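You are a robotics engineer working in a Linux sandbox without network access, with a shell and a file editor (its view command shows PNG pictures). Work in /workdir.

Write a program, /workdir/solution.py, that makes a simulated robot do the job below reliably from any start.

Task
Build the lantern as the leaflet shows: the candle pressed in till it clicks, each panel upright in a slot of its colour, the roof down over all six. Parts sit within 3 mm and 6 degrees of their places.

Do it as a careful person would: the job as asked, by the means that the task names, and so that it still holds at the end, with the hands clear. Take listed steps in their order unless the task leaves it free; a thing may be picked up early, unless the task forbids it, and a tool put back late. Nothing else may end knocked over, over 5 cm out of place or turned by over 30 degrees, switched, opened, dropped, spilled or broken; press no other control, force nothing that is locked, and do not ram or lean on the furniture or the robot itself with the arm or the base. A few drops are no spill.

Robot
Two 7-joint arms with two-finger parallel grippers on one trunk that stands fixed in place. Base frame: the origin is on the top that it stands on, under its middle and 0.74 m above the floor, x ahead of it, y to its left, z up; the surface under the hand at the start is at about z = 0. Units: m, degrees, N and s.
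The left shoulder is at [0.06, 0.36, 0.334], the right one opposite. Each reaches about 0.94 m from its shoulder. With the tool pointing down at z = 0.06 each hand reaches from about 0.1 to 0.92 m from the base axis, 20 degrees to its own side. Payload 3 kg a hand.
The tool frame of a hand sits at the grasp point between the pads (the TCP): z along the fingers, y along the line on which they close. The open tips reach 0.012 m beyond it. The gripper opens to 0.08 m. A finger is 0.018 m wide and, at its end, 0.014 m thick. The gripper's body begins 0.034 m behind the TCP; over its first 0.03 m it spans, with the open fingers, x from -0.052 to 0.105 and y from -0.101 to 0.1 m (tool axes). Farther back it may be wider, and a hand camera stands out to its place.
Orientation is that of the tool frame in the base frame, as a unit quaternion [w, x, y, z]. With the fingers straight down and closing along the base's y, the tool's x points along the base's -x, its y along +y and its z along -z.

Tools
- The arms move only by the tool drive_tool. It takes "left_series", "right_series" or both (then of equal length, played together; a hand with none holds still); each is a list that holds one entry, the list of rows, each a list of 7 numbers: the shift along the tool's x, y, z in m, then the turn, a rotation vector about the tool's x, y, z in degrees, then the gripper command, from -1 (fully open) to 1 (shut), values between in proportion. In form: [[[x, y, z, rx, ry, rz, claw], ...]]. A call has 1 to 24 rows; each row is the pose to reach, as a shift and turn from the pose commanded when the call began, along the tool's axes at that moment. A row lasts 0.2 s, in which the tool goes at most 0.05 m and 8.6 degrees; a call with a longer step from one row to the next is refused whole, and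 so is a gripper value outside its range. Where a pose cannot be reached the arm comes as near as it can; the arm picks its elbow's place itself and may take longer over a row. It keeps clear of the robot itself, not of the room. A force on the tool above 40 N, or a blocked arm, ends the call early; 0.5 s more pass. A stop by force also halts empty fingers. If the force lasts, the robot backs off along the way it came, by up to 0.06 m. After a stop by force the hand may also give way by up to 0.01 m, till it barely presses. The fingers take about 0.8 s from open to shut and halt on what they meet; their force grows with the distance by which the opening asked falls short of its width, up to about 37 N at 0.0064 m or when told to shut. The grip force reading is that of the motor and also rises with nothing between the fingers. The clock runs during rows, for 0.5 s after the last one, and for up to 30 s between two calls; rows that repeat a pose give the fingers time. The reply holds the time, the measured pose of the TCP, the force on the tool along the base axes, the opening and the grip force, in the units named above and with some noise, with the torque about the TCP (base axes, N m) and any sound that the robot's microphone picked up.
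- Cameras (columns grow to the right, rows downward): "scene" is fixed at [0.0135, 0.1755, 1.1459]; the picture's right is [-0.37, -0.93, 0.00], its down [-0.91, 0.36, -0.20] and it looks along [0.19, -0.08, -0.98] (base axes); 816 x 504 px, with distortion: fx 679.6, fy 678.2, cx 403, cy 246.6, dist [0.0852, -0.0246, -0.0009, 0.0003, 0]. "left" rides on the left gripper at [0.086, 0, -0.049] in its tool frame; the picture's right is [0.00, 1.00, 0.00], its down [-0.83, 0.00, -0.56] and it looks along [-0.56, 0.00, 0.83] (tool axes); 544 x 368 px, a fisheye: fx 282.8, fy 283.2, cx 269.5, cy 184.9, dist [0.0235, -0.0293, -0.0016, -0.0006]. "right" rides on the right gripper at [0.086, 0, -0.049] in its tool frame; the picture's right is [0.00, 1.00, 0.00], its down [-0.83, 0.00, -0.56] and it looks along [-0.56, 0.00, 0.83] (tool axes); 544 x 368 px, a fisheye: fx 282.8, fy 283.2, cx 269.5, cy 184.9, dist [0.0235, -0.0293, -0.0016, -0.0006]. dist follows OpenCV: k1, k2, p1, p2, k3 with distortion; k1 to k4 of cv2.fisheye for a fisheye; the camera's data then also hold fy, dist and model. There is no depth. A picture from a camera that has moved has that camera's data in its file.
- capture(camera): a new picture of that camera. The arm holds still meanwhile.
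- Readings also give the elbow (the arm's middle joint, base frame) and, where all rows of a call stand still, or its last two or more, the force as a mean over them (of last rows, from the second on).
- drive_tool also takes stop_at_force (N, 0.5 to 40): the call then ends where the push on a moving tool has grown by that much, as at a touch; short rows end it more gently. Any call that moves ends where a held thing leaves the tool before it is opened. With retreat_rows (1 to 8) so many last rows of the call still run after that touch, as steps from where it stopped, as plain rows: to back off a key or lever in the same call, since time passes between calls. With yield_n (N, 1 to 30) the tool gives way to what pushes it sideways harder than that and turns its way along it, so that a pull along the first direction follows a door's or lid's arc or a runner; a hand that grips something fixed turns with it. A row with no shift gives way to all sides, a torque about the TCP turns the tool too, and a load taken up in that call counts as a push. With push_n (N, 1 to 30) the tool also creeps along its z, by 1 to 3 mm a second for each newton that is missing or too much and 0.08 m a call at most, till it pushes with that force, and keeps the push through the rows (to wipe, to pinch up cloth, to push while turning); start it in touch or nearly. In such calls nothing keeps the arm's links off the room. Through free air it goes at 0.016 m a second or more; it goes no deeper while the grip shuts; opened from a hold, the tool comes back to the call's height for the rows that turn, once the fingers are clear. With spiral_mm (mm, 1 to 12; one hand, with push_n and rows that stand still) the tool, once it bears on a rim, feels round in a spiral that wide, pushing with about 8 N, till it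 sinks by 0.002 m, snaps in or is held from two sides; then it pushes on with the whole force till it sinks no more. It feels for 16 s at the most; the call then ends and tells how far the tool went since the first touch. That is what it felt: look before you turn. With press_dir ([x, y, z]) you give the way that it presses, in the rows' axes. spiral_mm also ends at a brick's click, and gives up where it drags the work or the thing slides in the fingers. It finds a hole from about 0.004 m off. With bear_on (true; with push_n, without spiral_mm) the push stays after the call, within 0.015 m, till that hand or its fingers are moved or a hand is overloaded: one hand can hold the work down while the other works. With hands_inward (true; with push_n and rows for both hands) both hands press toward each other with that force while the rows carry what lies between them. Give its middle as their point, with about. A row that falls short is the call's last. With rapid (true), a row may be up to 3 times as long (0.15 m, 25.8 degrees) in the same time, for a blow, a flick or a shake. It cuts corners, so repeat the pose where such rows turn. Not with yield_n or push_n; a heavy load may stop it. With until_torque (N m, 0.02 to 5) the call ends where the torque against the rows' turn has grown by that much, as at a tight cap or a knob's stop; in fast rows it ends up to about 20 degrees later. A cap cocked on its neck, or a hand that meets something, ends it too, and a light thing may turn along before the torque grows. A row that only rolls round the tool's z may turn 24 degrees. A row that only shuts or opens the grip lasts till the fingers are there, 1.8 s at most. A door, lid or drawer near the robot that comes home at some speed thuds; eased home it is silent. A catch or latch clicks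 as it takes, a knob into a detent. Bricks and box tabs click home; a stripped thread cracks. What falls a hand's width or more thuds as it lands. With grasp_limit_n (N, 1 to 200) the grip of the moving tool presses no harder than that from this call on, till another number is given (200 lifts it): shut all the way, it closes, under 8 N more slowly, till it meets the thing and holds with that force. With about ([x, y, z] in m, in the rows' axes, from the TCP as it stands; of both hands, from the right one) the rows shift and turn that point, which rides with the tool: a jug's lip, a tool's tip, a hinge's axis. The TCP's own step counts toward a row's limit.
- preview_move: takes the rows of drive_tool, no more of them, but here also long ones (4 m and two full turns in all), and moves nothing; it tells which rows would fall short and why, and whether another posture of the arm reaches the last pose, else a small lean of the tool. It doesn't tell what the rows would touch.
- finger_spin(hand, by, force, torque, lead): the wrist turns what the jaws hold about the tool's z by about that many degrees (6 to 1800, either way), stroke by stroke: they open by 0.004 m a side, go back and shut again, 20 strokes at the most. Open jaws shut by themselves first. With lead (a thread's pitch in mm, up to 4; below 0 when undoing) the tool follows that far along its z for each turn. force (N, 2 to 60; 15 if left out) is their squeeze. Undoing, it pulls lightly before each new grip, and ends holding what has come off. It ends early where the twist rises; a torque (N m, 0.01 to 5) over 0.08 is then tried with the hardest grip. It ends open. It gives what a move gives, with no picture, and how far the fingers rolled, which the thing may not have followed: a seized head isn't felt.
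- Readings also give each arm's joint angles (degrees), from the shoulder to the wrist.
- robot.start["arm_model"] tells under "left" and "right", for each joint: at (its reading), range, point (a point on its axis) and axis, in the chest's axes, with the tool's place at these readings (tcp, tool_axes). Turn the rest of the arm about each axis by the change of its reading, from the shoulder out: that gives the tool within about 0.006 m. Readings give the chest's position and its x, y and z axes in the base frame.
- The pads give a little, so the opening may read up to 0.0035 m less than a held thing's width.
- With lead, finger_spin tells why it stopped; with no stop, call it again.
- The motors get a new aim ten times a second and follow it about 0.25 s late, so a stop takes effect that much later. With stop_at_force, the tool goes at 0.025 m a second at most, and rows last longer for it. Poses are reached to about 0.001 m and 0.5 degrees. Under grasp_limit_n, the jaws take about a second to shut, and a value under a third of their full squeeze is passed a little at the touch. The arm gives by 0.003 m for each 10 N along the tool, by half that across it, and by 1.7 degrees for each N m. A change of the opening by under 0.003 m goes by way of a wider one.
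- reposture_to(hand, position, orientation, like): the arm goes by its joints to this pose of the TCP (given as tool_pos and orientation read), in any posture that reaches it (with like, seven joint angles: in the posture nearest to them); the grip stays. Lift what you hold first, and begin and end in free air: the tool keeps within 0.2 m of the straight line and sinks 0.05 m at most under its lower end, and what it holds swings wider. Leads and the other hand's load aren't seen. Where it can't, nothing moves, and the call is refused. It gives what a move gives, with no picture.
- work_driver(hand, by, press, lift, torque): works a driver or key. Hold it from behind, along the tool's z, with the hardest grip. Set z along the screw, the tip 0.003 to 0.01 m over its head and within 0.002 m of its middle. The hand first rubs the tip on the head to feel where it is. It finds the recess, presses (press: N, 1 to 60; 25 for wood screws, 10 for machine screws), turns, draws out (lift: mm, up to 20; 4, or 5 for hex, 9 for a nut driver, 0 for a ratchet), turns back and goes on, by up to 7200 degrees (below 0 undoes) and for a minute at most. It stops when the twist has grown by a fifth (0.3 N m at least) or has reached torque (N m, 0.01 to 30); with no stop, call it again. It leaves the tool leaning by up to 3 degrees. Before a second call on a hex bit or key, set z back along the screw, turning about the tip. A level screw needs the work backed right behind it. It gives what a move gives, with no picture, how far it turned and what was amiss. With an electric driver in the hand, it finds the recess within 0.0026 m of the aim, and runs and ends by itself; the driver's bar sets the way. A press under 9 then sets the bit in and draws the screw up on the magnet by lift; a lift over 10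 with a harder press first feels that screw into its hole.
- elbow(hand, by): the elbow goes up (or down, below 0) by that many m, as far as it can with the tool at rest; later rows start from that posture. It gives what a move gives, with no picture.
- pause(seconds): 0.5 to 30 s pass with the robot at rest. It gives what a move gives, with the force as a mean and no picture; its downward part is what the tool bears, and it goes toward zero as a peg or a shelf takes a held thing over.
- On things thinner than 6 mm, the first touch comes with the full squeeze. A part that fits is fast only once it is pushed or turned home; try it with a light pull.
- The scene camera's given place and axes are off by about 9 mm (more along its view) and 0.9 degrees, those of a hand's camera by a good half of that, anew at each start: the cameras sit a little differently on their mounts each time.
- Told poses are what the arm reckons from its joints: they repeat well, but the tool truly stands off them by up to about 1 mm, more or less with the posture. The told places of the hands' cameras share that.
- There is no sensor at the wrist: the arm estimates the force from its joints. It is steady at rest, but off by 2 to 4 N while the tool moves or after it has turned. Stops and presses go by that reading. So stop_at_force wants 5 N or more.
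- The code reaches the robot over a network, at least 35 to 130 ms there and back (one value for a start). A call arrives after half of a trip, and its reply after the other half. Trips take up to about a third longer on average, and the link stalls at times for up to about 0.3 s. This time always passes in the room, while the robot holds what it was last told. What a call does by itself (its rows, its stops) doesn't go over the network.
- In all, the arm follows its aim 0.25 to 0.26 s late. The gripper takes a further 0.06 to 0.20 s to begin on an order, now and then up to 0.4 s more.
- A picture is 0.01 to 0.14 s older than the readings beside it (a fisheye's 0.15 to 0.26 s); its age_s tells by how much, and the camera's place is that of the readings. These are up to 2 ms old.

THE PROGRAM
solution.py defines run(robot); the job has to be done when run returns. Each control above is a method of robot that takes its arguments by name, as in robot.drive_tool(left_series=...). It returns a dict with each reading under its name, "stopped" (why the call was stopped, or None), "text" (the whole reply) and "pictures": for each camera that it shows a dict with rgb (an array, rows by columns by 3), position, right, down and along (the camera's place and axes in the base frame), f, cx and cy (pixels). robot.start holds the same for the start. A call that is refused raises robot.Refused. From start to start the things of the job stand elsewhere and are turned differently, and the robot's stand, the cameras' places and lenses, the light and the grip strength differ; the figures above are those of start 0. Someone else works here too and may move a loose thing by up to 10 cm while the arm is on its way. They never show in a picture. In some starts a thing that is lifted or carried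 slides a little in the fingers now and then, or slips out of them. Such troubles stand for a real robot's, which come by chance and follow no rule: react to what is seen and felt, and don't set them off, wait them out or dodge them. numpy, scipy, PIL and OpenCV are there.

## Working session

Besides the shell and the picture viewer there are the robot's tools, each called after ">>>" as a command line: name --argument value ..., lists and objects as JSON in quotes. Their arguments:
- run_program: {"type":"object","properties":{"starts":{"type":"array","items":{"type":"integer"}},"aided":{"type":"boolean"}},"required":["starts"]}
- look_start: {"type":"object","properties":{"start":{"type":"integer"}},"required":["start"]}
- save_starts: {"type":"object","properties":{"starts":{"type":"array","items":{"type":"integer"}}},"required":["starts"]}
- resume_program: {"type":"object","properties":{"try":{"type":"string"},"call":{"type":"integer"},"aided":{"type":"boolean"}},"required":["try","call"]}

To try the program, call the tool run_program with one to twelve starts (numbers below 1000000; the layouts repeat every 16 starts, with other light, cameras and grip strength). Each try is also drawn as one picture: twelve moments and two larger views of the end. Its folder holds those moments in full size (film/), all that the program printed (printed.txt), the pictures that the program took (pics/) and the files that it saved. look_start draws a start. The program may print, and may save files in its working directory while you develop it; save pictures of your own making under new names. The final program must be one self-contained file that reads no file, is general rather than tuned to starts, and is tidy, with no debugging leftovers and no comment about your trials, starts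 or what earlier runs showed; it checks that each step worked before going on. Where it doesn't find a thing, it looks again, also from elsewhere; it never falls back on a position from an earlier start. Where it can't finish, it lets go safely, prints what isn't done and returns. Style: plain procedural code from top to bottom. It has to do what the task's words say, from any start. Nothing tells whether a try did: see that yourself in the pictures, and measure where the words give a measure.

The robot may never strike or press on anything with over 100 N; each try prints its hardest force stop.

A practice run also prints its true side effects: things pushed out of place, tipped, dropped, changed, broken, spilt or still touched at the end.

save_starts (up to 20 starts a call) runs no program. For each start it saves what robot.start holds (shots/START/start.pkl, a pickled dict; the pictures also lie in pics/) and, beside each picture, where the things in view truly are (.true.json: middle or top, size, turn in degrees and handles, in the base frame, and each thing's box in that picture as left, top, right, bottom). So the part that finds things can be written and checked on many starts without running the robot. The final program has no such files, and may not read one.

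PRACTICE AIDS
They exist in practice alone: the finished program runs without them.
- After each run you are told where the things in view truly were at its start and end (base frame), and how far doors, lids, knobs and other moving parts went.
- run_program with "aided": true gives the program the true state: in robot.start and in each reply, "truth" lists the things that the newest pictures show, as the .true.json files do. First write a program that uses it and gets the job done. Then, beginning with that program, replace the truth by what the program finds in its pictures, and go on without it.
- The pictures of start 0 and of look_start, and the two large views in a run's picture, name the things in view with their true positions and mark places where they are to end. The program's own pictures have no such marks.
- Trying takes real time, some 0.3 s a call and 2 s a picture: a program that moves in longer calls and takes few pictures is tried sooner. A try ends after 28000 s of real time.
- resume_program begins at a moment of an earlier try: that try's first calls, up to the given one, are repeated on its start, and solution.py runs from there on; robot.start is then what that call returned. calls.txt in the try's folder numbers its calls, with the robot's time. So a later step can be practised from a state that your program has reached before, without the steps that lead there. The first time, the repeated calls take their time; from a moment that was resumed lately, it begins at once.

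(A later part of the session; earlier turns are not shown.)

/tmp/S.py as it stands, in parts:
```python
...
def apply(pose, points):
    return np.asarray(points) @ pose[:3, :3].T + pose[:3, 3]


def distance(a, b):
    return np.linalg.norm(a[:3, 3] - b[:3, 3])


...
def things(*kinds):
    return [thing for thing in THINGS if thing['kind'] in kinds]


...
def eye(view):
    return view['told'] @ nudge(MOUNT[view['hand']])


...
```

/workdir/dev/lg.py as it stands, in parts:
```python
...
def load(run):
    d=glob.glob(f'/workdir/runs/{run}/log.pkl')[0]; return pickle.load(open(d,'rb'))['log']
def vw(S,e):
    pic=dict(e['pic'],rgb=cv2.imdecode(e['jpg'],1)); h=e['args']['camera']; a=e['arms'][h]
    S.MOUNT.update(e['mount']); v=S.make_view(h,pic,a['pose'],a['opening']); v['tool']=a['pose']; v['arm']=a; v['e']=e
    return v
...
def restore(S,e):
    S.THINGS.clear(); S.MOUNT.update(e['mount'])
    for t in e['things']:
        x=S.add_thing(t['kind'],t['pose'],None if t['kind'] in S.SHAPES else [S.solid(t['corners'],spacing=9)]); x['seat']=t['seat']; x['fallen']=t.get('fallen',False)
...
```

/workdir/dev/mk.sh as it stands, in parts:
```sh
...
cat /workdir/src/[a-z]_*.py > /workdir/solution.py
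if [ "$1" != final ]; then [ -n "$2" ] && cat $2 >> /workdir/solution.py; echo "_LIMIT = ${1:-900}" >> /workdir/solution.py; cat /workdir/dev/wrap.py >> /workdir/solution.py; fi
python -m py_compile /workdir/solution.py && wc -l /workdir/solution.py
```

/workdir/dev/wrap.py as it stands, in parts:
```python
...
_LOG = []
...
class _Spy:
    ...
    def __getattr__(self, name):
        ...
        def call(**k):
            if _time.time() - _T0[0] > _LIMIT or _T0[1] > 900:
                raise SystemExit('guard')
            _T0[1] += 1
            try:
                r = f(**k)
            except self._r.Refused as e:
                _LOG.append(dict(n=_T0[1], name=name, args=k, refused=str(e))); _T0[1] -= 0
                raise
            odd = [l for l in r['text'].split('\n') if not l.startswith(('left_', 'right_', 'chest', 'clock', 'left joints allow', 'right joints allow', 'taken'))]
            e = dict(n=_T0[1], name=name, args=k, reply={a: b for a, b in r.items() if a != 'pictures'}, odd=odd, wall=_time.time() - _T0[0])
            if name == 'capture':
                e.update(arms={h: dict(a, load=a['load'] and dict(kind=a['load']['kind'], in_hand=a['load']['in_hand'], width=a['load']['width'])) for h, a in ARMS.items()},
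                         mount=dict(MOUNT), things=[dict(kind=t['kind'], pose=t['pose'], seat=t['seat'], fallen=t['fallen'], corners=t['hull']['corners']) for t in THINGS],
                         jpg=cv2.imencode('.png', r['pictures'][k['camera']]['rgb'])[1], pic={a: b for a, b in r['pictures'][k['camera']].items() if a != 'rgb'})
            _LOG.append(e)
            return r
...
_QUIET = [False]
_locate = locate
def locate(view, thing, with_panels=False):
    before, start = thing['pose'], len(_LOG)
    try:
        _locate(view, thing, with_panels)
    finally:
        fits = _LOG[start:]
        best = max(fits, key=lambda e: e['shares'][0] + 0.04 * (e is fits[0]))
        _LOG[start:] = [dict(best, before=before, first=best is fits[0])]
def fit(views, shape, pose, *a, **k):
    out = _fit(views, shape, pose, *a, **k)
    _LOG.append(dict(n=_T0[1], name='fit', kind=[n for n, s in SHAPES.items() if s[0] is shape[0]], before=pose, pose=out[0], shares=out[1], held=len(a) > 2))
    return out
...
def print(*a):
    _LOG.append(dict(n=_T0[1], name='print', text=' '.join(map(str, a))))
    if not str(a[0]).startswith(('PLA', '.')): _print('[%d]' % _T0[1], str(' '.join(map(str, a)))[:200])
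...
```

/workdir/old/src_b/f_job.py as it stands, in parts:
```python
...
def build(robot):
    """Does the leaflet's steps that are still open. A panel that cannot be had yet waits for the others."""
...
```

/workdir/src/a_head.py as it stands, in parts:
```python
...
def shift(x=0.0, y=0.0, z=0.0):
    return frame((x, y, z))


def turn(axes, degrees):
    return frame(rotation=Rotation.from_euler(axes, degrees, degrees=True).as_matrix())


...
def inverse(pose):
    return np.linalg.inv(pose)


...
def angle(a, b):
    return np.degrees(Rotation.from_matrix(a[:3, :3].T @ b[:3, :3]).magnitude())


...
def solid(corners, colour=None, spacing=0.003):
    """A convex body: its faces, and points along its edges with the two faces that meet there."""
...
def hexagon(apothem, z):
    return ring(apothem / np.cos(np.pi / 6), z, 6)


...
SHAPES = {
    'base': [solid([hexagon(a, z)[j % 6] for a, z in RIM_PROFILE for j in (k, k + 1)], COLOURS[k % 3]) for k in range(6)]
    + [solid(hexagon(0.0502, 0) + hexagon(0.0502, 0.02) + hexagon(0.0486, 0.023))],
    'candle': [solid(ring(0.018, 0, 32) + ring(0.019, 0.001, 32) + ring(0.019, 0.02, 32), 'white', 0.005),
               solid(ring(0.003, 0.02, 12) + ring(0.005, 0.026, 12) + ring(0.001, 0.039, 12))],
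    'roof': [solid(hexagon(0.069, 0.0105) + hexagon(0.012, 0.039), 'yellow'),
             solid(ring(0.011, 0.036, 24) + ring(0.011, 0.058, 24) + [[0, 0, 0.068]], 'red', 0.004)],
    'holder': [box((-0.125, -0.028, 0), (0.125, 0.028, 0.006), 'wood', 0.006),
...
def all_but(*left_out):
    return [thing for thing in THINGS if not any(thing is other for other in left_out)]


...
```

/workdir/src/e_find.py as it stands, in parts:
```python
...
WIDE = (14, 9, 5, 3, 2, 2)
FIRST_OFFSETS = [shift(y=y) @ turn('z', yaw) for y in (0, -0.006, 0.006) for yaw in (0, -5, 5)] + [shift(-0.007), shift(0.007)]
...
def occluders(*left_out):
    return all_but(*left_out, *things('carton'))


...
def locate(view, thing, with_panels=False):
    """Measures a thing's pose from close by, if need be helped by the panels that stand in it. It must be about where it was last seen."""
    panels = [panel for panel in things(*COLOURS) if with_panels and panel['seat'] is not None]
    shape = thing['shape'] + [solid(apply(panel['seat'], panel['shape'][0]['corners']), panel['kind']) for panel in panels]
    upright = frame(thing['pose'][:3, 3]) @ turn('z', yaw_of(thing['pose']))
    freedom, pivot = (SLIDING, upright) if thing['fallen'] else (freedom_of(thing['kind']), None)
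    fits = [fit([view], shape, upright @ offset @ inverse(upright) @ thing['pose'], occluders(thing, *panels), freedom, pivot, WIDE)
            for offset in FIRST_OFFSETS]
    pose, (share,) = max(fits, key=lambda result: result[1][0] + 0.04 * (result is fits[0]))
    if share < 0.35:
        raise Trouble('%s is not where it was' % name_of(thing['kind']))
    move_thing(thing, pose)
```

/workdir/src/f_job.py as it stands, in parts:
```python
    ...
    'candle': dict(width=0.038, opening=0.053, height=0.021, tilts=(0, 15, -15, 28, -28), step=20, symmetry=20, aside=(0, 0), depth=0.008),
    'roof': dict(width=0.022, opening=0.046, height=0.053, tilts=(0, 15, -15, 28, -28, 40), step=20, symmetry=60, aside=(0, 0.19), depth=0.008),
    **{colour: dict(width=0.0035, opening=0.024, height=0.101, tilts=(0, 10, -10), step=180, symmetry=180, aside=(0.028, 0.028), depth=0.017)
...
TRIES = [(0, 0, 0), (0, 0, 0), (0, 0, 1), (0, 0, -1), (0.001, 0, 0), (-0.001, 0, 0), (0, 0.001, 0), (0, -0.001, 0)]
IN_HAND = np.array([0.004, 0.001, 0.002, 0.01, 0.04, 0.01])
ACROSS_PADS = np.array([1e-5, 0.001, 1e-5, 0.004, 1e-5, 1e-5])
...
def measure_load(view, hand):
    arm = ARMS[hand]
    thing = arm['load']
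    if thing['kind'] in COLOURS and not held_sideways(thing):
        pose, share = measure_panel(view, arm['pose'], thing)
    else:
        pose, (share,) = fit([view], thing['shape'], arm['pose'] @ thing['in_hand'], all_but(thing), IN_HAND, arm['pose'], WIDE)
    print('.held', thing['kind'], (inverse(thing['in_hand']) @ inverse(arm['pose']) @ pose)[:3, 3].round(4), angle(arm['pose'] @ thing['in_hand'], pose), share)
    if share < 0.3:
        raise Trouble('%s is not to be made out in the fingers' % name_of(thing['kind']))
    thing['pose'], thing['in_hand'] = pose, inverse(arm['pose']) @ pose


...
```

```bash
cd /workdir; python - <<'E'
s=open('src/a_head.py').read()
s=s.replace("""    'roof': [solid(hexagon(0.069, 0.0105) + hexagon(0.012, 0.039), 'yellow'),
""","""    'roof': [solid(hexagon(0.065, 0.005) + hexagon(0.069, 0.0113) + hexagon(0.015, 0.0345), 'yellow'),
             solid(hexagon(0.06, 0.014) + hexagon(0.015, 0.04), 'yellow'),
""")
open('src/a_head.py','w').write(s)
s=open('src/e_find.py').read()
s=s.replace('''def locate(view, thing, with_panels=False):''','''def best_fit(view, shape, guesses, others, freedom, pivot):
    """The best of the fits to one picture that start from the guesses, and its share. The first guess is favoured."""
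    fits = [fit([view], shape, guess, others, freedom, pivot, WIDE) for guess in guesses]
    pose, (share,) = max(fits, key=lambda result: result[1][0] + 0.04 * (result is fits[0]))
    return pose, share


def locate(view, thing, with_panels=False):''')
a=s.index("    fits = [fit([view], shape, upright"); b=s.index("    if share < 0.35")
s=s[:a]+'''    guesses = [upright @ offset @ inverse(upright) @ thing['pose'] for offset in FIRST_OFFSETS]
    pose, share = best_fit(view, shape, guesses, occluders(thing, *panels), freedom, pivot)
'''+s[b:]
open('src/e_find.py','w').write(s)
s=open('src/f_job.py').read()
s=s.replace("""        pose, (share,) = fit([view], thing['shape'], arm['pose'] @ thing['in_hand'], all_but(thing), IN_HAND, arm['pose'], WIDE)
""","""        guesses = [shift(z=-drop) @ arm['pose'] @ turn('y', swing) @ inverse(thing['grip']) for drop, swing in SLIPS]
        pose, share = best_fit(view, thing['shape'], guesses, all_but(thing), IN_HAND, arm['pose'])
""")
s=s.replace("IN_HAND = np.array(","# How a part may have slipped in the fingers: how far down, and swung by how much.\nSLIPS = [(drop, swing) for drop in (0, 0.004, 0.008, 0.012) for swing in (0, -6, 6)]\nIN_HAND = np.array(")
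s=s.replace("opening=0.046, height=0.053","opening=0.046, height=0.054")
open('src/f_job.py','w').write(s)
s=open('dev/wrap.py').read()
a=s.index("_locate = locate"); b=s.index("def fit(views")
s=s[:a]+'''_best_fit = best_fit
def best_fit(view, shape, guesses, *a):
    start = len(_LOG)
    out = _best_fit(view, shape, guesses, *a)
    fits = _LOG[start:]
    _LOG[start:] = [dict(fits[0], pose=out[0], shares=np.array([out[1]]), first=out[0] is fits[0]['pose'])]
    return out
'''+s[b:]
s=s.replace("in_hand=a['load']['in_hand'], width","in_hand=a['load']['in_hand'], grip=a['load']['grip'], width")
open('dev/wrap.py','w').write(s)
E
cd dev; cat > hr2.py <<'E'
from lg import *
from scipy.spatial.transform import Rotation as R
S=build('abcdef'); H=pickle.load(open('held2.pkl','rb'))
for kind in('candle','roof'):
  A=[]
  for i,(r,e,t) in enumerate(H):
    restore(S,e); v=vw(S,e); ld=v['arm']['load']; tool=v['tool']; res=[]
    if ld['kind']!=kind: continue
    others=[x for x in S.THINGS if x['kind']!=kind]
    for dz in (0,.006,.010,.014)[:3+(kind=='roof')]:
        G=[S.shift(z=dz-drop)@tool@S.turn('y',sw)@ld['in_hand'] for drop,sw in S.SLIPS]
        P,sh=S.best_fit(v,S.SHAPES[kind],G,others,S.IN_HAND,tool); d=S.inverse(tool@ld['in_hand'])@P
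        res.append(np.r_[d[:3,3]*1e3,S.angle(d,np.eye(4)),sh])
    res=np.array(res); A.append(np.c_[np.linalg.norm(res[:,:3]-res[0,:3],axis=1),res[:,4]])
    if np.abs(res[0,:4]).max()>2.2 or A[-1][:,0].max()>2.5: print(kind,r,e['n'],res[0].round(2),A[-1][:,0].round(1),A[-1][:,1].round(2))
  A=np.array(A); print(kind,len(A),'err median/max',np.median(A[:,:,0],0),A[:,:,0].max(0),'share',np.median(A[:,:,1],0),A[:,:,1].min(0))
E
python hr2.py
```

```text
candle 020_start2 55 [-1.25  1.07 -0.29  4.64  0.85] [0.  1.2 1.2] [0.85 0.82 0.82]
candle 020_start6 78 [ 0.42 -0.36 -1.37  4.9   0.7 ] [0.  0.3 0.3] [0.7  0.67 0.67]
candle 020_start6 85 [-0.15 -0.75 -0.96  5.83  0.71] [0.  0.8 0.2] [0.71 0.74 0.71]
candle 020_start6 92 [ 0.52 -0.81 -0.97  6.75  0.64] [0.  0.5 0.9] [0.64 0.73 0.59]
candle 020_start6 99 [ 0.18 -1.61  0.17  5.27  0.74] [0.  0.2 0.2] [0.74 0.74 0.74]
candle 020_start6 126 [ 0.65 -0.3  -0.22  7.    0.9 ] [0.  1.1 0.3] [0.9  0.87 0.9 ]
candle 020_start7 51 [1.68 0.68 0.23 4.71 0.94] [0.  0.1 0.1] [0.94 0.94 0.94]
candle 022_start105 49 [-0.77  0.28  0.14  4.03  1.  ] [0.  0.2 0.2] [1. 1. 1.]
candle 024_start110 53 [1.4  0.9  1.83 3.24 0.88] [0.  0.5 0.4] [0.88 0.84 0.87]
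candle 35 err median/max [0.    0.456 0.415] [0.    1.902 1.902] share [0.903 0.882 0.906] [0.636 0.645 0.594]
roof 024_start109 238 [ 8.68 -3.99 -8.08  7.06  0.59] [0.  0.4 0.9 5.1] [0.59 0.59 0.56 0.32]
roof 19 err median/max [0.    0.043 0.082 0.119] [0.    0.447 0.945 5.126] share [0.887 0.887 0.896 0.878] [0.594 0.594 0.56  0.317]
```

```bash
cd /workdir; python - <<'E'
s=open('src/f_job.py').read()
s=s.replace("# How a part may have slipped in the fingers: how far down, and swung by how much.\nSLIPS = [(drop, swing) for drop in (0, 0.004, 0.008, 0.012) for swing in (0, -6, 6)]\n","")
s=s.replace("[shift(z=-drop) @ arm['pose'] @ turn('y', swing) @ inverse(thing['grip']) for drop, swing in SLIPS]","[shift(z=-slid) @ arm['pose'] @ inverse(thing['grip']) for slid in (0, 0.004, 0.008, 0.012, 0.016)]")
open('src/f_job.py','w').write(s)
E
cd dev; sed -i 's/G=\[.*/G=[S.shift(z=dz-drop)@tool@ld["in_hand"] for drop in (0,.004,.008,.012,.016)]/' hr2.py; python hr2.py
cat > pr1.py <<'E'
from lg import *
out=[]
for d in sorted(glob.glob('/workdir/runs/0[12]*/log.pkl')):
    r=d.split('/')[-2]
    try: L=load(r)
    except Exception as x: continue
    for i,e in enumerate(L):
        if e['name']=='capture' and 'arms' in e and not e['arms'][e['args']['camera']]['load'] and .012<e['arms'][e['args']['camera']]['opening']<.019:
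            f=[f for f in L[i+1:i+3] if f['n']==e['n'] and f['name']=='fit' and f['kind'] and f['kind'][0] in('pink','green','orange') and len(f['shares'])==1]
            if f:
                e=dict(e); e['arms']={h:{k:v for k,v in a.items() if k in('pose','opening','load')} for h,a in e['arms'].items()}
                e.pop('reply',None); out.append((r,e,f[0]))
pickle.dump(out,open('placed.pkl','wb')); print(len(out))
E
python pr1.py; cat > pr2.py <<'E'
from lg import *
from scipy.spatial.transform import Rotation as R
S=build('abcdef'); H=pickle.load(open('placed.pkl','rb')); A=[]
FR=np.array(eval(sys.argv[1]))
for i,(r,e,f) in enumerate(H):
    restore(S,e); v=vw(S,e); th=min(S.things(f['kind'][0]),key=lambda t:S.distance(t['pose'],f['before']))
    if th['seat'] is None: continue
    try: S.locate(v,S.things('base')[0])
    except S.Trouble as t: print(i,t); continue
    G=[th['pose']@S.shift(z=z) for z in (0,.006,.012)]
    P,sh=S.best_fit(v,th['shape'],G,S.all_but(th),FR,None); d=S.inverse(th['pose'])@P
    a=np.r_[S.apply(d,[0,0,.0575])*1e3-[0,0,57.5],R.from_matrix(d[:3,:3]).as_rotvec(degrees=True),sh]; A.append(a)
    if np.abs(a[:3]).max()>2.2 or np.abs(a[3:6]).max()>2.5 or sh<.5: print(i,r,e['n'],a.round(1),f['shares'].round(2))
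A=np.array(A); print(len(A),'median',np.median(A,0),'\np90',np.percentile(np.abs(A),90,axis=0))
E
python pr2.py "[.003,1e-4,.005,.02,.03,.005]"
```

```text
candle 020_start11 50 [ 1.66 -2.89  1.41  0.57  0.88] [0. 1. 1.] [0.88 0.92 0.92]
candle 020_start11 57 [ 1.73 -2.88 -0.82  1.17  0.89] [0.  0.2 0.2] [0.89 0.89 0.89]
candle 020_start6 78 [-0.04  3.02 -3.77  1.93  0.62] [0.  3.6 3.6] [0.62 0.59 0.59]
candle 020_start6 85 [-0.4   0.09 -1.28  0.26  0.53] [0.  5.8 5.8] [0.53 0.56 0.56]
candle 020_start6 126 [0.56 0.04 0.32 3.91 0.85] [0.  0.9 0.9] [0.85 0.87 0.87]
candle 35 err median/max [0.    0.415 0.388] [0.    5.807 5.807] share [0.889 0.882 0.889] [0.531 0.545 0.545]
roof 024_start109 238 [ 8.38 -3.68 -7.64  6.4   0.51] [0.  0.2 0.2 0.7] [0.51 0.59 0.59 0.52]
roof 19 err median/max [0.    0.043 0.082 0.119] [0.    0.188 0.188 0.724] share [0.887 0.887 0.896 0.878] [0.511 0.594 0.594 0.522]
150
9 016_start4 234 [ -1.2   0.5 -10.1  -0.5  -0.6  -0.1   0.6] [0.51]
13 016_start5 207 [-0.3  0.   0.7 -0.  -0.7 -0.   0.5] [0.46]
14 016_start5 229 [-1.  -0.3 -9.9  0.3 -0.4 -0.1  0.6] [0.5]
17 016_start6 115 [-0.7 -0.3 -7.5  0.3 -0.8 -0.1  0.7] [0.55]
19 016_start6 164 [ 0.  -0.1  0.8  0.1  0.2  0.   0.5] [0.47]
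26 018_start4 166 [-0.  -0.4  2.2  0.3 -0.8 -0.1  0.8] [0.78]
27 018_start4 191 [-0.4  0.5  2.3 -0.5  0.9 -0.1  0.7] [0.67]
32 018_start5 195 [-0.3 -0.3 -9.7  0.3  0.1 -0.1  0.6] [0.53]
34 018_start5 244 [-1.1  0.5  2.9 -0.5 -0.4  0.1  0.7] [0.68]
35 018_start8 96 [-0.2 -0.3 -9.3  0.2 -0.8  0.1  0.6] [0.63]
40 018_start8 214 [-0.5  0.5  2.4 -0.4 -0.3  0.1  0.7] [0.67]
45 018_start9 196 [ 0.3  0.4  2.6 -0.4  0.6 -0.1  0.7] [0.7]
47 020_start11 105 [-0.4 -0.2 -9.3  0.2 -0.9  0.   0.6] [0.5]
50 020_start11 255 [-0.7 -0.3  3.4  0.3 -1.4  0.1  0.7] [0.65]
51 020_start11 280 [ 1.2  0.1  2.5 -0.1  0.4 -0.1  0.7] [0.69]
57 020_start12 248 [-0.   0.5  2.7 -0.5  0.5 -0.1  0.7] [0.63]
63 020_start14 299 [-0.3 -0.3  0.9  0.3  0.2  0.   0.5] [0.49]
70 020_start2 280 [-0.8  0.8  3.  -0.7 -0.7  0.1  0.7] [0.66]
71 020_start6 159 [-0.8 -0.1 -8.1  0.  -0.4 -0.   0.7] [0.52]
72 020_start6 183 [ 0.4 -0.6  3.1  0.6 -0.1  0.1  0.5] [0.59]
73 020_start6 265 [-0.7 -0.5  1.9  0.5 -0.1  0.1  0.4] [0.46]
74 020_start6 294 [-0.1  0.   2.5 -0.   0.2 -0.1  0.7] [0.73]
78 020_start7 205 [ 0.1 -0.5  2.2  0.5  0.3  0.1  0.5] [0.56]
89 022_start101 129 [ 0.6 -0.6  2.6  0.6  0.4  0.1  0.6] [0.64]
90 022_start101 150 [-1.3 -0.6  1.8  0.6  0.1  0.1  0.4] [0.48]
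91 022_start101 171 [ 1.3 -0.6 -8.8  0.6  0.7  0.   0.5] [0.58]
92 022_start101 244 [ 7.3  0.4  6.4 -0.4  8.4 -0.2  0.8] [0.18]
93 022_start102 88 [ -0.7  -0.4 -11.2   0.4  -0.8   0.1   0.6] [0.51]
95 022_start102 135 [-0.5  0.3  1.4 -0.3  0.4  0.   0.4] [0.41]
100 022_start103 119 [-0.7 -0.3  3.   0.3  0.2  0.1  0.6] [0.63]
101 022_start103 140 [ 0.  -0.4  3.6  0.4  0.3  0.2  0.4] [0.45]
102 022_start103 163 [ 0.3 -0.2  2.3  0.2  0.1  0.1  0.6] [0.7]
107 022_start104 143 [-4.4  0.8 -2.3 -0.8  1.8 -0.   0.6] [0.39]
108 022_start104 165 [-0.2  0.6  2.7 -0.6  0.  -0.1  0.7] [0.68]
111 022_start105 97 [-0.2  0.7  4.1 -0.7 -1.2 -0.1  0.9] [0.78]
115 022_start105 193 [-0.8  0.6  3.3 -0.6  0.9 -0.1  0.7] [0.64]
120 024_start106 120 [-0.7 -0.2  2.3  0.2 -1.  -0.1  0.7] [0.7]
125 024_start107 109 [ -0.5  -0.4 -10.    0.4  -1.    0.    0.6] [0.51]
133 024_start108 121 [ 0.7 -0.5  2.5  0.5  0.1  0.1  0.6] [0.63]
135 024_start108 173 [ 0.2  0.5  2.8 -0.4  0.6 -0.2  0.7] [0.7]
136 024_start108 197 [-0.1  0.1  2.4 -0.1  0.3 -0.1  0.7] [0.66]
141 024_start109 199 [ 0.7  0.5  2.5 -0.5  0.8 -0.1  0.7] [0.72]
142 024_start109 221 [ 0.7  0.5  2.5 -0.5  0.7 -0.2  0.6] [0.63]
143 024_start110 89 [-0.2  0.9  2.3 -0.9  0.9  0.1  0.9] [0.6]
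148 024_start111 195 [ 0.3 -0.3  2.4  0.3  0.5  0.1  0.7] [0.71]
150 median [-0.098  0.058  1.347 -0.056 -0.031 -0.028  0.658] 
p90 [0.766 0.539 3.084 0.529 0.81  0.138 0.754]
```

```bash
cd /workdir; wc -l src/*.py; cat src/a_head.py src/b_see.py
```

```text
  162 src/a_head.py
  287 src/b_see.py
  184 src/c_plan.py
  102 src/d_move.py
  191 src/e_find.py
  310 src/f_job.py
  135 src/g_rescue.py
  123 src/h_run.py
 1494 total
"""Builds the lantern: presses the candle in, stands the six panels in their slots and puts the roof on.

Everything is found with the two hand cameras, by laying models of the parts over the pictures.
Poses are 4 x 4 matrices in the base frame; lengths are in m, angles in degrees.
"""
import cv2
import numpy as np
from numpy.lib.stride_tricks import sliding_window_view
from scipy.optimize import least_squares
from scipy.sparse.csgraph import shortest_path
from scipy.spatial import ConvexHull
from scipy.spatial.transform import Rotation

HANDS = ('left', 'right')
OTHER = {'left': 'right', 'right': 'left'}
SIDE = {'left': 1, 'right': -1}
COLOURS = ('green', 'pink', 'orange')
ARMS = {}    # per hand: its model, joint angles, commanded pose, opening and load
MOUNT = {}   # per hand: how far its camera sits off the told place
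THINGS = []  # what is known to be on the table
HOMES = []   # where the holders stood at first


class Trouble(Exception):
    """A step did not work."""


# ---------------------------------------------------------------- poses

def frame(position=(0, 0, 0), rotation=np.eye(3)):
    pose = np.eye(4)
    pose[:3, :3], pose[:3, 3] = rotation, position
    return pose


def shift(x=0.0, y=0.0, z=0.0):
    return frame((x, y, z))


def turn(axes, degrees):
    return frame(rotation=Rotation.from_euler(axes, degrees, degrees=True).as_matrix())


def nudge(step):
    return frame(step[:3], Rotation.from_rotvec(step[3:]).as_matrix())


def inverse(pose):
    return np.linalg.inv(pose)


def apply(pose, points):
    return np.asarray(points) @ pose[:3, :3].T + pose[:3, 3]


def distance(a, b):
    return np.linalg.norm(a[:3, 3] - b[:3, 3])


def angle(a, b):
    return np.degrees(Rotation.from_matrix(a[:3, :3].T @ b[:3, :3]).magnitude())


def yaw_of(pose):
    return np.degrees(np.arctan2(pose[1, 0], pose[0, 0]))


def downward(yaw, tilt=0.0):
    """The tool pointing down. At yaw 0 its camera is on the robot's side; at tilt 34 that looks straight down."""
    return turn('z', yaw) @ turn('y', 180 + tilt)


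# ---------------------------------------------------------------- shapes

def solid(corners, colour=None, spacing=0.003):
    """A convex body: its faces, and points along its edges with the two faces that meet there."""
    corners = np.array(corners, float)
    hull = ConvexHull(corners)
    normals, edges = hull.equations[:, :3], []
    for face, (simplex, neighbours) in enumerate(zip(hull.simplices, hull.neighbors)):
        for k, neighbour in enumerate(neighbours):
            if neighbour > face and normals[face] @ normals[neighbour] < 0.9999:
                a, b = corners[np.delete(simplex, k)]
                length = np.linalg.norm(b - a)
                for t in np.linspace(0, 1, max(3 if colour in COLOURS else 1, int(length / spacing)) + 2)[1:-1]:
                    edges.append([a + t * (b - a), (b - a) / length, normals[face], normals[neighbour]])
    return dict(colour=colour, corners=corners, planes=np.unique(hull.equations.round(7), axis=0), edges=np.array(edges))


def ring(radius, z, sides, phase=0.0):
    angles = (np.arange(sides) + phase) * 2 * np.pi / sides
    return [[radius * np.cos(a), radius * np.sin(a), z] for a in angles]


def hexagon(apothem, z):
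    return ring(apothem / np.cos(np.pi / 6), z, 6)


def box(low, high, colour=None, spacing=0.003):
    return solid([[x, y, z] for x in (low[0], high[0]) for y in (low[1], high[1]) for z in (low[2], high[2])], colour, spacing)


def post(x, y, radius, top):
    return solid(apply(shift(x, y), ring(radius, -0.1, 16) + ring(radius, top, 16)), spacing=1)


# Each part's frame lies in the middle of its underside. A panel goes by the name of its colour.
RIM_PROFILE = [(0.0658, 0.006), (0.0658, 0.023), (0.0558, 0.023), (0.0542, 0.02), (0.0542, 0.006)]
SHAPES = {
    'base': [solid([hexagon(a, z)[j % 6] for a, z in RIM_PROFILE for j in (k, k + 1)], COLOURS[k % 3]) for k in range(6)]
    + [solid(hexagon(0.0502, 0) + hexagon(0.0502, 0.02) + hexagon(0.0486, 0.023))],
    'candle': [solid(ring(0.018, 0, 32) + ring(0.019, 0.001, 32) + ring(0.019, 0.02, 32), 'white', 0.005),
               solid(ring(0.003, 0.02, 12) + ring(0.005, 0.026, 12) + ring(0.001, 0.039, 12))],
    'roof': [solid(hexagon(0.065, 0.005) + hexagon(0.069, 0.0113) + hexagon(0.015, 0.0345), 'yellow'),
             solid(hexagon(0.06, 0.014) + hexagon(0.015, 0.04), 'yellow'),
             solid(ring(0.011, 0.036, 24) + ring(0.011, 0.058, 24) + [[0, 0, 0.068]], 'red', 0.004)],
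    'holder': [box((-0.125, -0.028, 0), (0.125, 0.028, 0.006), 'wood', 0.006),
               box((-0.125, -0.0122, 0.006), (0.125, 0.0122, 0.023), 'wood', 0.006)],
    'leaflet': [solid([[x, y, z] for y in (-0.21, 0.21) for x, z in ((0, 0), (0.134, 0.265), (0.14, 0.265), (0.19, 0))], 'white', 0.015)],
    **{colour: [box((-0.027, -0.00175, 0), (0.027, 0.00175, 0.115), colour)] for colour in COLOURS}}
FINGER = [solid([[s * x, y, z] for s in (-1, 1) for x, y, z in
                 ((0.01, 0, 0.013), (0.01, 0.015, 0.013), (0.012, 0, -0.012), (0.012, 0.018, -0.008))], spacing=1),
          solid([[s * 0.013, y, z] for s in (-1, 1) for y, z in ((0.003, -0.01), (0.021, -0.001), (0.046, -0.032), (0.003, -0.04))], spacing=1)]
FLOOR = 0.006
SLOTS = [turn('z', 30 + 60 * k) @ shift(0.0522, 0, FLOOR) @ turn('z', 90) for k in range(6)]
MAST = [post(0, 0, 0.055, 0.085), post(0, 0, 0.02, 1.3), box((-0.11, -0.035, 0), (0.09, 0.035, 0.12), spacing=1)]
TRUNK = [post(0.06, -0.36, 0.104, 0.25), post(0.06, 0.36, 0.104, 0.25), box((-0.2, -0.47, 0), (0.003, 0.47, 0.2), spacing=1)]
FIXTURES = MAST + TRUNK + [box((0.64, -2, -1), (2, 2, 2), spacing=9)]


def add_thing(kind, pose, shape=None):
    shape = shape or SHAPES[kind]
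    hull = solid(corners_of(shape), spacing=0.02 if kind in SHAPES else 0.05)
    THINGS.append(dict(kind=kind, pose=pose, shape=shape, hull=hull, seat=None, fallen=False))
    return THINGS[-1]


def things(*kinds):
    return [thing for thing in THINGS if thing['kind'] in kinds]


def all_but(*left_out):
    return [thing for thing in THINGS if not any(thing is other for other in left_out)]


def corners_of(shape):
    return np.vstack([part['corners'] for part in shape])


def middle_of(kind):
    return (corners_of(SHAPES[kind]).min(0) + corners_of(SHAPES[kind]).max(0)) / 2


def gap_to(thing, points):
    """How far outside a thing's hull the nearest of the points lies."""
    planes = thing['hull']['planes'] @ inverse(thing['pose'])
    return (np.asarray(points) @ planes[:, :3].T + planes[:, 3]).max(-1).min()


def gap_between(one, other):
    return min(gap_to(a, apply(b['pose'], b['hull']['edges'][:, 0])) for a, b in ((one, other), (other, one)))


# ---------------------------------------------------------------- seeing

# Hue, half width of the hue band, least and most saturation.
PAINT = {'pink': (328, 22, 0.38, 1.05), 'green': (135, 35, 0.33, 1.05), 'orange': (26, 11, 0.66, 1.05),
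         'yellow': (43, 9, 0.42, 1.05), 'red': (0, 12, 0.5, 1.05), 'wood': (33, 12, 0.22, 0.62)}
# How far a fit may move a part along three axes, and about them in radians.
ON_TABLE = np.array([0.05, 0.05, 1e-5, 1e-5, 1e-5, 1.0])


def balanced(rgb):
    """The picture with its colour cast and exposure taken out, so that the table is a middle grey."""
    image = cv2.GaussianBlur(np.asarray(rgb, np.float32), (0, 0), 0.6)
    pixels = image[::4, ::4].reshape(-1, 3)
    pixels = pixels[(pixels.min(1) > 45) & (pixels.max(1) < 235)]
    gain = np.ones(3, np.float32)
    for spread in (0.3, 0.15, 0.1):
        tinted = pixels * gain
        grey = tinted[np.ptp(tinted, axis=1) < spread * tinted.max(1)]
        if len(grey) > 100:
            gain *= 128 / np.percentile(grey.mean(1), 40) / np.median(grey / grey.mean(1, keepdims=True), axis=0)
            pixels = pixels[np.ptp(tinted, axis=1) < 0.5 * tinted.max(1)]
    return image * gain


def make_view(hand, picture, tool, opening):
    axes = Rotation.from_matrix(np.array([picture[k] for k in ('right', 'down', 'along')]).T).as_matrix()
    fingers = [(FINGER, tool @ turn('z', side) @ shift(y=opening / 2)) for side in (0, 180)]
    return dict(picture, hand=hand, told=frame(picture['position'], axes), image=balanced(picture['rgb']), fingers=fingers)


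def eye(view):
    return view['told'] @ nudge(MOUNT[view['hand']])


def lens(view, points):
    """The pixels of points that are given in the fisheye camera's own axes."""
    k, off_axis = view['dist'], np.hypot(points[..., 0], points[..., 1]) + 1e-9
    theta = np.arctan2(off_axis, points[..., 2])
    square = np.minimum(theta, 1.2) ** 2
    scale = theta * (1 + square * (k[0] + square * (k[1] + square * (k[2] + square * k[3])))) / off_axis
    return points[..., :2] * scale[..., None] * [view['f'], view['fy']] + [view['cx'], view['cy']]


def project(view, points):
    return lens(view, apply(inverse(eye(view)), points))


def sample(image, pixels):
    pixels = np.ascontiguousarray(pixels, np.float32)
    return cv2.remap(image, pixels[..., 0], pixels[..., 1], cv2.INTER_LINEAR)


def in_picture(view, pixels):
    size = np.array(view['image'].shape[1::-1])
    inside = ((pixels > 3) & (pixels < size - 4)).all(-1)
    return inside & (np.linalg.norm(pixels - [view['cx'], view['cy']], axis=-1) < 1.02 * view['f'])


def ramp(x):
    return np.clip(0.5 + x, 0, 1)


def likeness(rgb, colour):
    """How much, from 0 to 1, each pixel looks like a colour."""
    hsv = cv2.cvtColor(np.asarray(rgb, np.float32).reshape(1, -1, 3), cv2.COLOR_RGB2HSV).reshape(rgb.shape)
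    hue, saturation, value = hsv[..., 0], hsv[..., 1], hsv[..., 2]
    if colour == 'white':
        return ramp((0.3 - saturation) / 0.1) * ramp((value - 70) / 20)
    if colour == 'bright':
        return ramp((0.3 - saturation) / 0.1) * ramp((value - 165) / 30)
    middle, width, least, most = PAINT[colour]
    off = np.abs((hue - middle + 180) % 360 - 180)
    return ramp((width - off) / 6) * ramp((saturation - least) / 0.1) * ramp((most - saturation) / 0.1) * ramp((value - 35) / 20)


def hidden(points, origin, bodies):
    """Which points lie behind one of the bodies (shape, pose) as seen from the origin."""
    behind = np.zeros(len(points), bool)
    for shape, pose in bodies:
        local, source = apply(inverse(pose), points), apply(inverse(pose), origin)
        for part in shape:
            normals, offsets = part['planes'][:, :3], part['planes'][:, 3] + 0.0003
            a, b = local @ normals.T + offsets, source @ normals.T + offsets
            crossing = a / np.where(a == b, 1e-12, a - b)
            enter = np.where(a > 0, np.where(b > 0, 2, crossing), 0).max(1)
            behind |= enter < np.where((a <= 0) & (b > 0), crossing, 1).min(1)
    return behind


def outline(view, shape, pose, others):
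    """The visible points on the outlines of a shape's coloured bodies, their pixels, outward normals there and colours."""
    to_camera = inverse(eye(view)) @ pose
    painted = [part for part in shape if part['colour']]
    points, along, left, right = np.vstack([part['edges'] for part in painted]).transpose(1, 0, 2)
    colours = np.concatenate([[part['colour']] * len(part['edges']) for part in painted])
    rays = inverse(to_camera)[:3, 3] - points
    pixels, ahead, aside = (lens(view, apply(to_camera, points + 1e-4 * step)) for step in (0, along, left + right))
    normals = (ahead - pixels)[:, ::-1] * [1, -1]
    normals *= (np.sign(((aside - pixels) * normals).sum(1)) / (np.linalg.norm(normals, axis=1) + 1e-12))[:, None]
    seen = (((rays * left).sum(1) > 0) != ((rays * right).sum(1) > 0)) & in_picture(view, pixels)
    seen[seen] = ~hidden(apply(pose, points[seen]), eye(view)[:3, 3], [(shape, pose), *others, *view['fingers']])
    return points[seen], pixels[seen], normals[seen], colours[seen]


def find_edges(view, pixels, normals, colours, reach):
    """How many pixels along each normal the picture shows an edge of that colour, and whether it shows one."""
    steps = np.arange(-reach - 2, reach + 2.01, 0.5)
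    lines = pixels[:, None] + steps[None, :, None] * normals[:, None]
    rgb = sum(sample(view['image'], lines + k * normals[:, None, ::-1] * [1, -1]) for k in (-1, 0, 1)) / 3
    like = np.zeros(rgb.shape[:2])
    for colour in set(colours):
        like[colours == colour] = likeness(rgb[colours == colour], colour)
    darker_outside = rgb[:, :-8].sum(2) > rgb[:, 8:].sum(2)
    match = like[:, :-8] * np.where((colours == 'white')[:, None], 0.6 + 0.4 * darker_outside, 1.1 - like[:, 8:])
    steps, slope = steps[4:-4], np.linalg.norm(rgb[:, 5:-3] - rgb[:, 3:-5], axis=2)
    peak = np.pad((slope[:, 1:-1] >= slope[:, :-2]) & (slope[:, 1:-1] > slope[:, 2:]), ((0, 0), (1, 1)))
    best = (peak * match * np.minimum(slope, 25) * np.exp(-(steps / reach) ** 2)).argmax(1).clip(1, len(steps) - 2)
    rows = np.arange(len(best))
    before, top, after = (slope[rows, best + k] for k in (-1, 0, 1))
    found = peak[rows, best] & (match[rows, best] > 0.3) & (top > 6)
    return steps[best] + 0.25 * (before - after) / np.minimum(before - 2 * top + after, -1e-6), found


def fit(views, shape, pose, others=(), freedom=ON_TABLE, pivot=None, reaches=(8, 5, 3, 2, 2), calibrate=None):
    """Moves a shape till its outline lies on the pictures' edges; with calibrate, that hand's camera moves too.

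    It moves along the pivot's axes, else its own. Returns its pose and, per view, the share of the outline that met an edge."""
    pivot = pose if pivot is None else pivot
    moved = lambda state: pivot @ nudge(state[:6]) @ inverse(pivot) @ pose
    spread = np.r_[freedom, [0.005] * 3 + [0.01] * 3] if calibrate else freedom
    state = np.r_[np.zeros(6), MOUNT[calibrate]] if calibrate else np.zeros(6)
    others = [(thing['shape'], thing['pose']) for thing in others]

    def misfits(state, matches):
        mounts = {**MOUNT, calibrate: state[6:]}
        return [((lens(view, apply(inverse(view['told'] @ nudge(mounts[view['hand']])) @ moved(state), points)) - pixels)
                 * normals).sum(1) for view, (points, pixels, normals) in zip(views, matches)]

    for reach in reaches:
        matches, totals = [], []
        for view in views:
            points, pixels, normals, colours = outline(view, shape, moved(state), others)
            offsets, found = find_edges(view, pixels, normals, colours, reach) if len(points) else np.zeros((2, 0), bool)
            matches.append((points[found], (pixels + offsets[:, None] * normals)[found], normals[found]))
            totals.append(max(len(points), 15))
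        error = np.concatenate(misfits(state, matches))
        slopes = np.stack([(np.concatenate(misfits(state + 1e-5 * e, matches)) - error) / 1e-5 for e in np.eye(len(state))], 1)
        step = np.zeros(len(state))
        for scale in np.geomspace(reach, max(0.5, reach / 5), 5):
            weighted = slopes.T / (1 + ((error + slopes @ step) / scale) ** 2) ** 2
            step = -np.linalg.solve(weighted @ slopes + np.diag(spread ** -2.0), weighted @ error + state / spread ** 2)
        state = state + step
        if calibrate:
            MOUNT[calibrate] = state[6:]
    return moved(state), np.array([(np.abs(e) < 1.2).sum() for e in misfits(state, matches)]) / totals


# ---------------------------------------------------------------- searching the table

CELL = 0.002
TABLE = (0.0, 0.72, -0.74, 0.64)


def marks(points, colour, weight):
    return [(*point, colour, weight / len(points)) for point in points]


def grid(xs, ys, zs):
    return [[x, y, z] for x in xs for y in ys for z in zs]


# Points of each part that show a colour, or with a weight below 0 must not show it; then the turns to try.
MARKS = {
    'base': (sum((marks(apply(turn('z', 30 + 60 * k), grid([0.06], (-0.022, 0, 0.022), [0.023])), COLOURS[k % 3], 1 / 6) for k in range(6)), []),
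             range(0, 180, 6)),
    'roof': (marks(ring(0.035, 0.028, 6) + ring(0.07, 0.014, 6), 'yellow', 0.75) + marks([[0, 0, 0.058]], 'red', 0.25)
             + marks(ring(0.079, 0.014, 6, 0.5), 'yellow', -0.6), range(0, 60, 6)),
    'candle': (marks(ring(0.013, 0.019, 8), 'bright', 0.75) + marks([[0, 0, 0.028]], 'yellow', 0.25)
               + marks(ring(0.036, 0.008, 10), 'bright', -1), [0]),
    'holder': (marks(grid(np.linspace(-0.115, 0.115, 8), (-0.02, 0.02), [0.008]), 'wood', 1)
               + marks(grid(np.linspace(-0.11, 0.11, 5), (-0.045, 0.045), [0.008]) + grid((-0.14, 0.14), (-0.015, 0.015), [0.008]), 'wood', -1),
               range(0, 180, 3)),
    'leaflet': (marks([[0.506 * z, y, z] for z in (0.008, 0.058, 0.114) for y in np.linspace(-0.204, 0.204, 9)], 'bright', 1)
                + marks(grid([-0.014], np.linspace(-0.2, 0.2, 9), [0.008]) + grid([0.005], (-0.225, 0.225), [0.008]) * 3, 'bright', -1),
                range(-30, 31, 2)),
    **{colour: (marks(grid((-0.02, -0.007, 0.007, 0.02), [0], [0.114]) + grid((-0.024, 0.024), [0], (0.04, 0.058, 0.08, 0.1)), colour, 1)
                + marks(grid((-0.038, 0.038), [0], (0.08, 0.114)) + grid((-0.015, 0.015), [0], [0.135]), colour, -0.6), range(0, 180, 9))
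       for colour in COLOURS}}


def from_above(views, colour, z, area):
    """A map of the area at one height: how much each cell has the colour, as a mean over the views that show it."""
    x, y = np.meshgrid(np.arange(*area[:2], CELL), np.arange(*area[2:], CELL), indexing='ij')
    total, count = np.zeros((2, *x.shape), np.float32)
    for view in views:
        if (z, area) not in view:
            pixels = project(view, np.stack([x, y, np.full_like(x, z)], -1))
            view[z, area] = pixels.astype(np.float32), in_picture(view, pixels) & ~on_fingers(view, pixels)
        pixels, shown = view[z, area]
        total += shown * cv2.dilate(sample(likeness(view['image'], colour), pixels), np.ones((3, 3), np.uint8))
        count += shown
    return total / np.maximum(count, 1)


def on_fingers(view, pixels):
    mask = np.zeros(view['image'].shape[:2], np.uint8)
    for shape, pose in view['fingers']:
        for part in shape:
            cv2.fillConvexPoly(mask, cv2.convexHull(project(view, apply(pose, part['corners'])).astype(np.int32)), 1)
    return sample(mask, pixels) > 0


def search(views, kind, area, count):
    """The poses in the area at which the views show most of a part's marks, best first, each with its score."""
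    points, yaws = MARKS[kind]
    border = round(0.26 / CELL)
    maps = {key: np.pad(from_above(views, *key, area), border) for key in {(colour, z) for _, _, z, colour, _ in points}}
    rows, columns = np.array(next(iter(maps.values())).shape) - 2 * border
    scores = np.zeros((len(yaws), rows, columns), np.float32)
    for score, yaw in zip(scores, yaws):
        cells = np.round(apply(turn('z', yaw), [point[:3] for point in points]) / CELL).astype(int) + border
        for (i, j, _), (_, _, z, colour, weight) in zip(cells, points):
            score += weight * maps[colour, z][i:i + rows, j:j + columns]
        score[:] = cv2.GaussianBlur(score, (0, 0), 1)
    found = []
    for _ in range(count):
        k, i, j = np.unravel_index(scores.argmax(), scores.shape)
        found.append((shift(area[0] + i * CELL, area[2] + j * CELL) @ turn('z', yaws[k]), scores[k, i, j]))
        scores[:, max(i - 20, 0):i + 21, max(j - 20, 0):j + 21] = -1
    return found



# Marks that tell a panel's pose however it lies: its frame, its lamp and the shoulders of its arch, but not its window nor what is around.
PRINTED = {colour: marks(grid((-0.024, 0.024), [0], np.linspace(0.006, 0.109, 6)) + grid((-0.011, 0.011), [0], (0.007, 0.094, 0.108))
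                         + [[0, 0, 0.028]], colour, 1)
           + marks(grid((-0.014, 0.014), [0], (0.021, 0.045, 0.075)) + [[0, 0, 0.086]], colour, -0.6)
           + marks(grid((-0.034, 0.034), [0], (0.015, 0.058, 0.1)) + grid((-0.015, 0.015), [0], (-0.007, 0.122)), colour, -0.6)
           for colour in COLOURS}
WORK_AREA = (0.03, 0.56, -0.62, 0.56)


def without_known(view, colour):
    """A view in which the leaflet, and what is known to have the colour, are blacked out."""
    image = view['image'].copy()
    for thing in THINGS:
        for part in thing['shape']:
            if part['colour'] == colour or thing['kind'] == 'leaflet':
                border = cv2.convexHull(project(view, apply(thing['pose'], part['edges'][:, 0])).astype(np.int32))
                cv2.polylines(cv2.fillConvexPoly(image, border, 0), [border], True, 0, 3)
    return dict(view, image=image)


def search_near(views, kind, point):
    """The pose near a point, turned any way, at which the views show most of a part's marks, and its score."""
    points, middle = PRINTED.get(kind) or MARKS[kind][0], middle_of(kind)
    places, colours, weights = (np.array([mark[k] for mark in points]) for k in (slice(3), 3, 4))
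    likes = [(view, colours == colour, likeness(view['image'], colour)) for view in views for colour in set(colours)]
    random = np.random.default_rng(0)
    turns, centres = Rotation.random(20000, random), random.normal(point, 0.02, (20000, 3))
    for scale in np.geomspace(1, 0.12, 12):
        rotations = turns.as_matrix()
        centres[:, 2] = np.maximum(centres[:, 2], (rotations[:, 2] @ (middle - corners_of(SHAPES[kind])).T).max(1))
        world = (places - middle) @ rotations.transpose(0, 2, 1) + centres[:, None]
        lenient = np.where(weights < 0, 1 - 0.8 * scale, 1) * weights
        scores = sum(sample(cv2.GaussianBlur(like, (0, 0), 0.5 + 2 * scale), project(view, world[:, which])) @ lenient[which]
                     for view, which, like in likes)
        parents = np.tile(np.argsort(-scores)[:300], 10)
        pose = frame(centres[parents[0]], rotations[parents[0]]) @ frame(-middle)
        flips = Rotation.from_rotvec(np.outer(random.random(3000) < 0.15, [np.pi, 0, 0]))
        turns = Rotation.from_rotvec(random.normal(0, 0.25 * scale, (3000, 3))) * turns[parents] * flips
        centres = random.normal(centres[parents], 0.008 * scale)
    return pose, scores.max() / len(views)


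def search_fallen(views, kind):
    """The best pose for a part, and its score, around the places that show most of its colour with nothing known to account for it."""
    colour, heights = MARKS[kind][0][0][3], (0.008, 0.028, 0.058, 0.1, 0.135)
    views = [without_known(view, colour) for view in views]
    maps = np.array([cv2.GaussianBlur(from_above(views, colour, z, WORK_AREA), (0, 0), 10) for z in heights])
    found = []
    for _ in range(3):
        k, i, j = np.unravel_index(maps.argmax(), maps.shape)
        found.append(search_near(views, kind, [WORK_AREA[0] + i * CELL, WORK_AREA[2] + j * CELL, heights[k]]))
        maps[:, max(i - 35, 0):i + 36, max(j - 35, 0):j + 36] = 0
    return max(found, key=lambda option: option[1])
```

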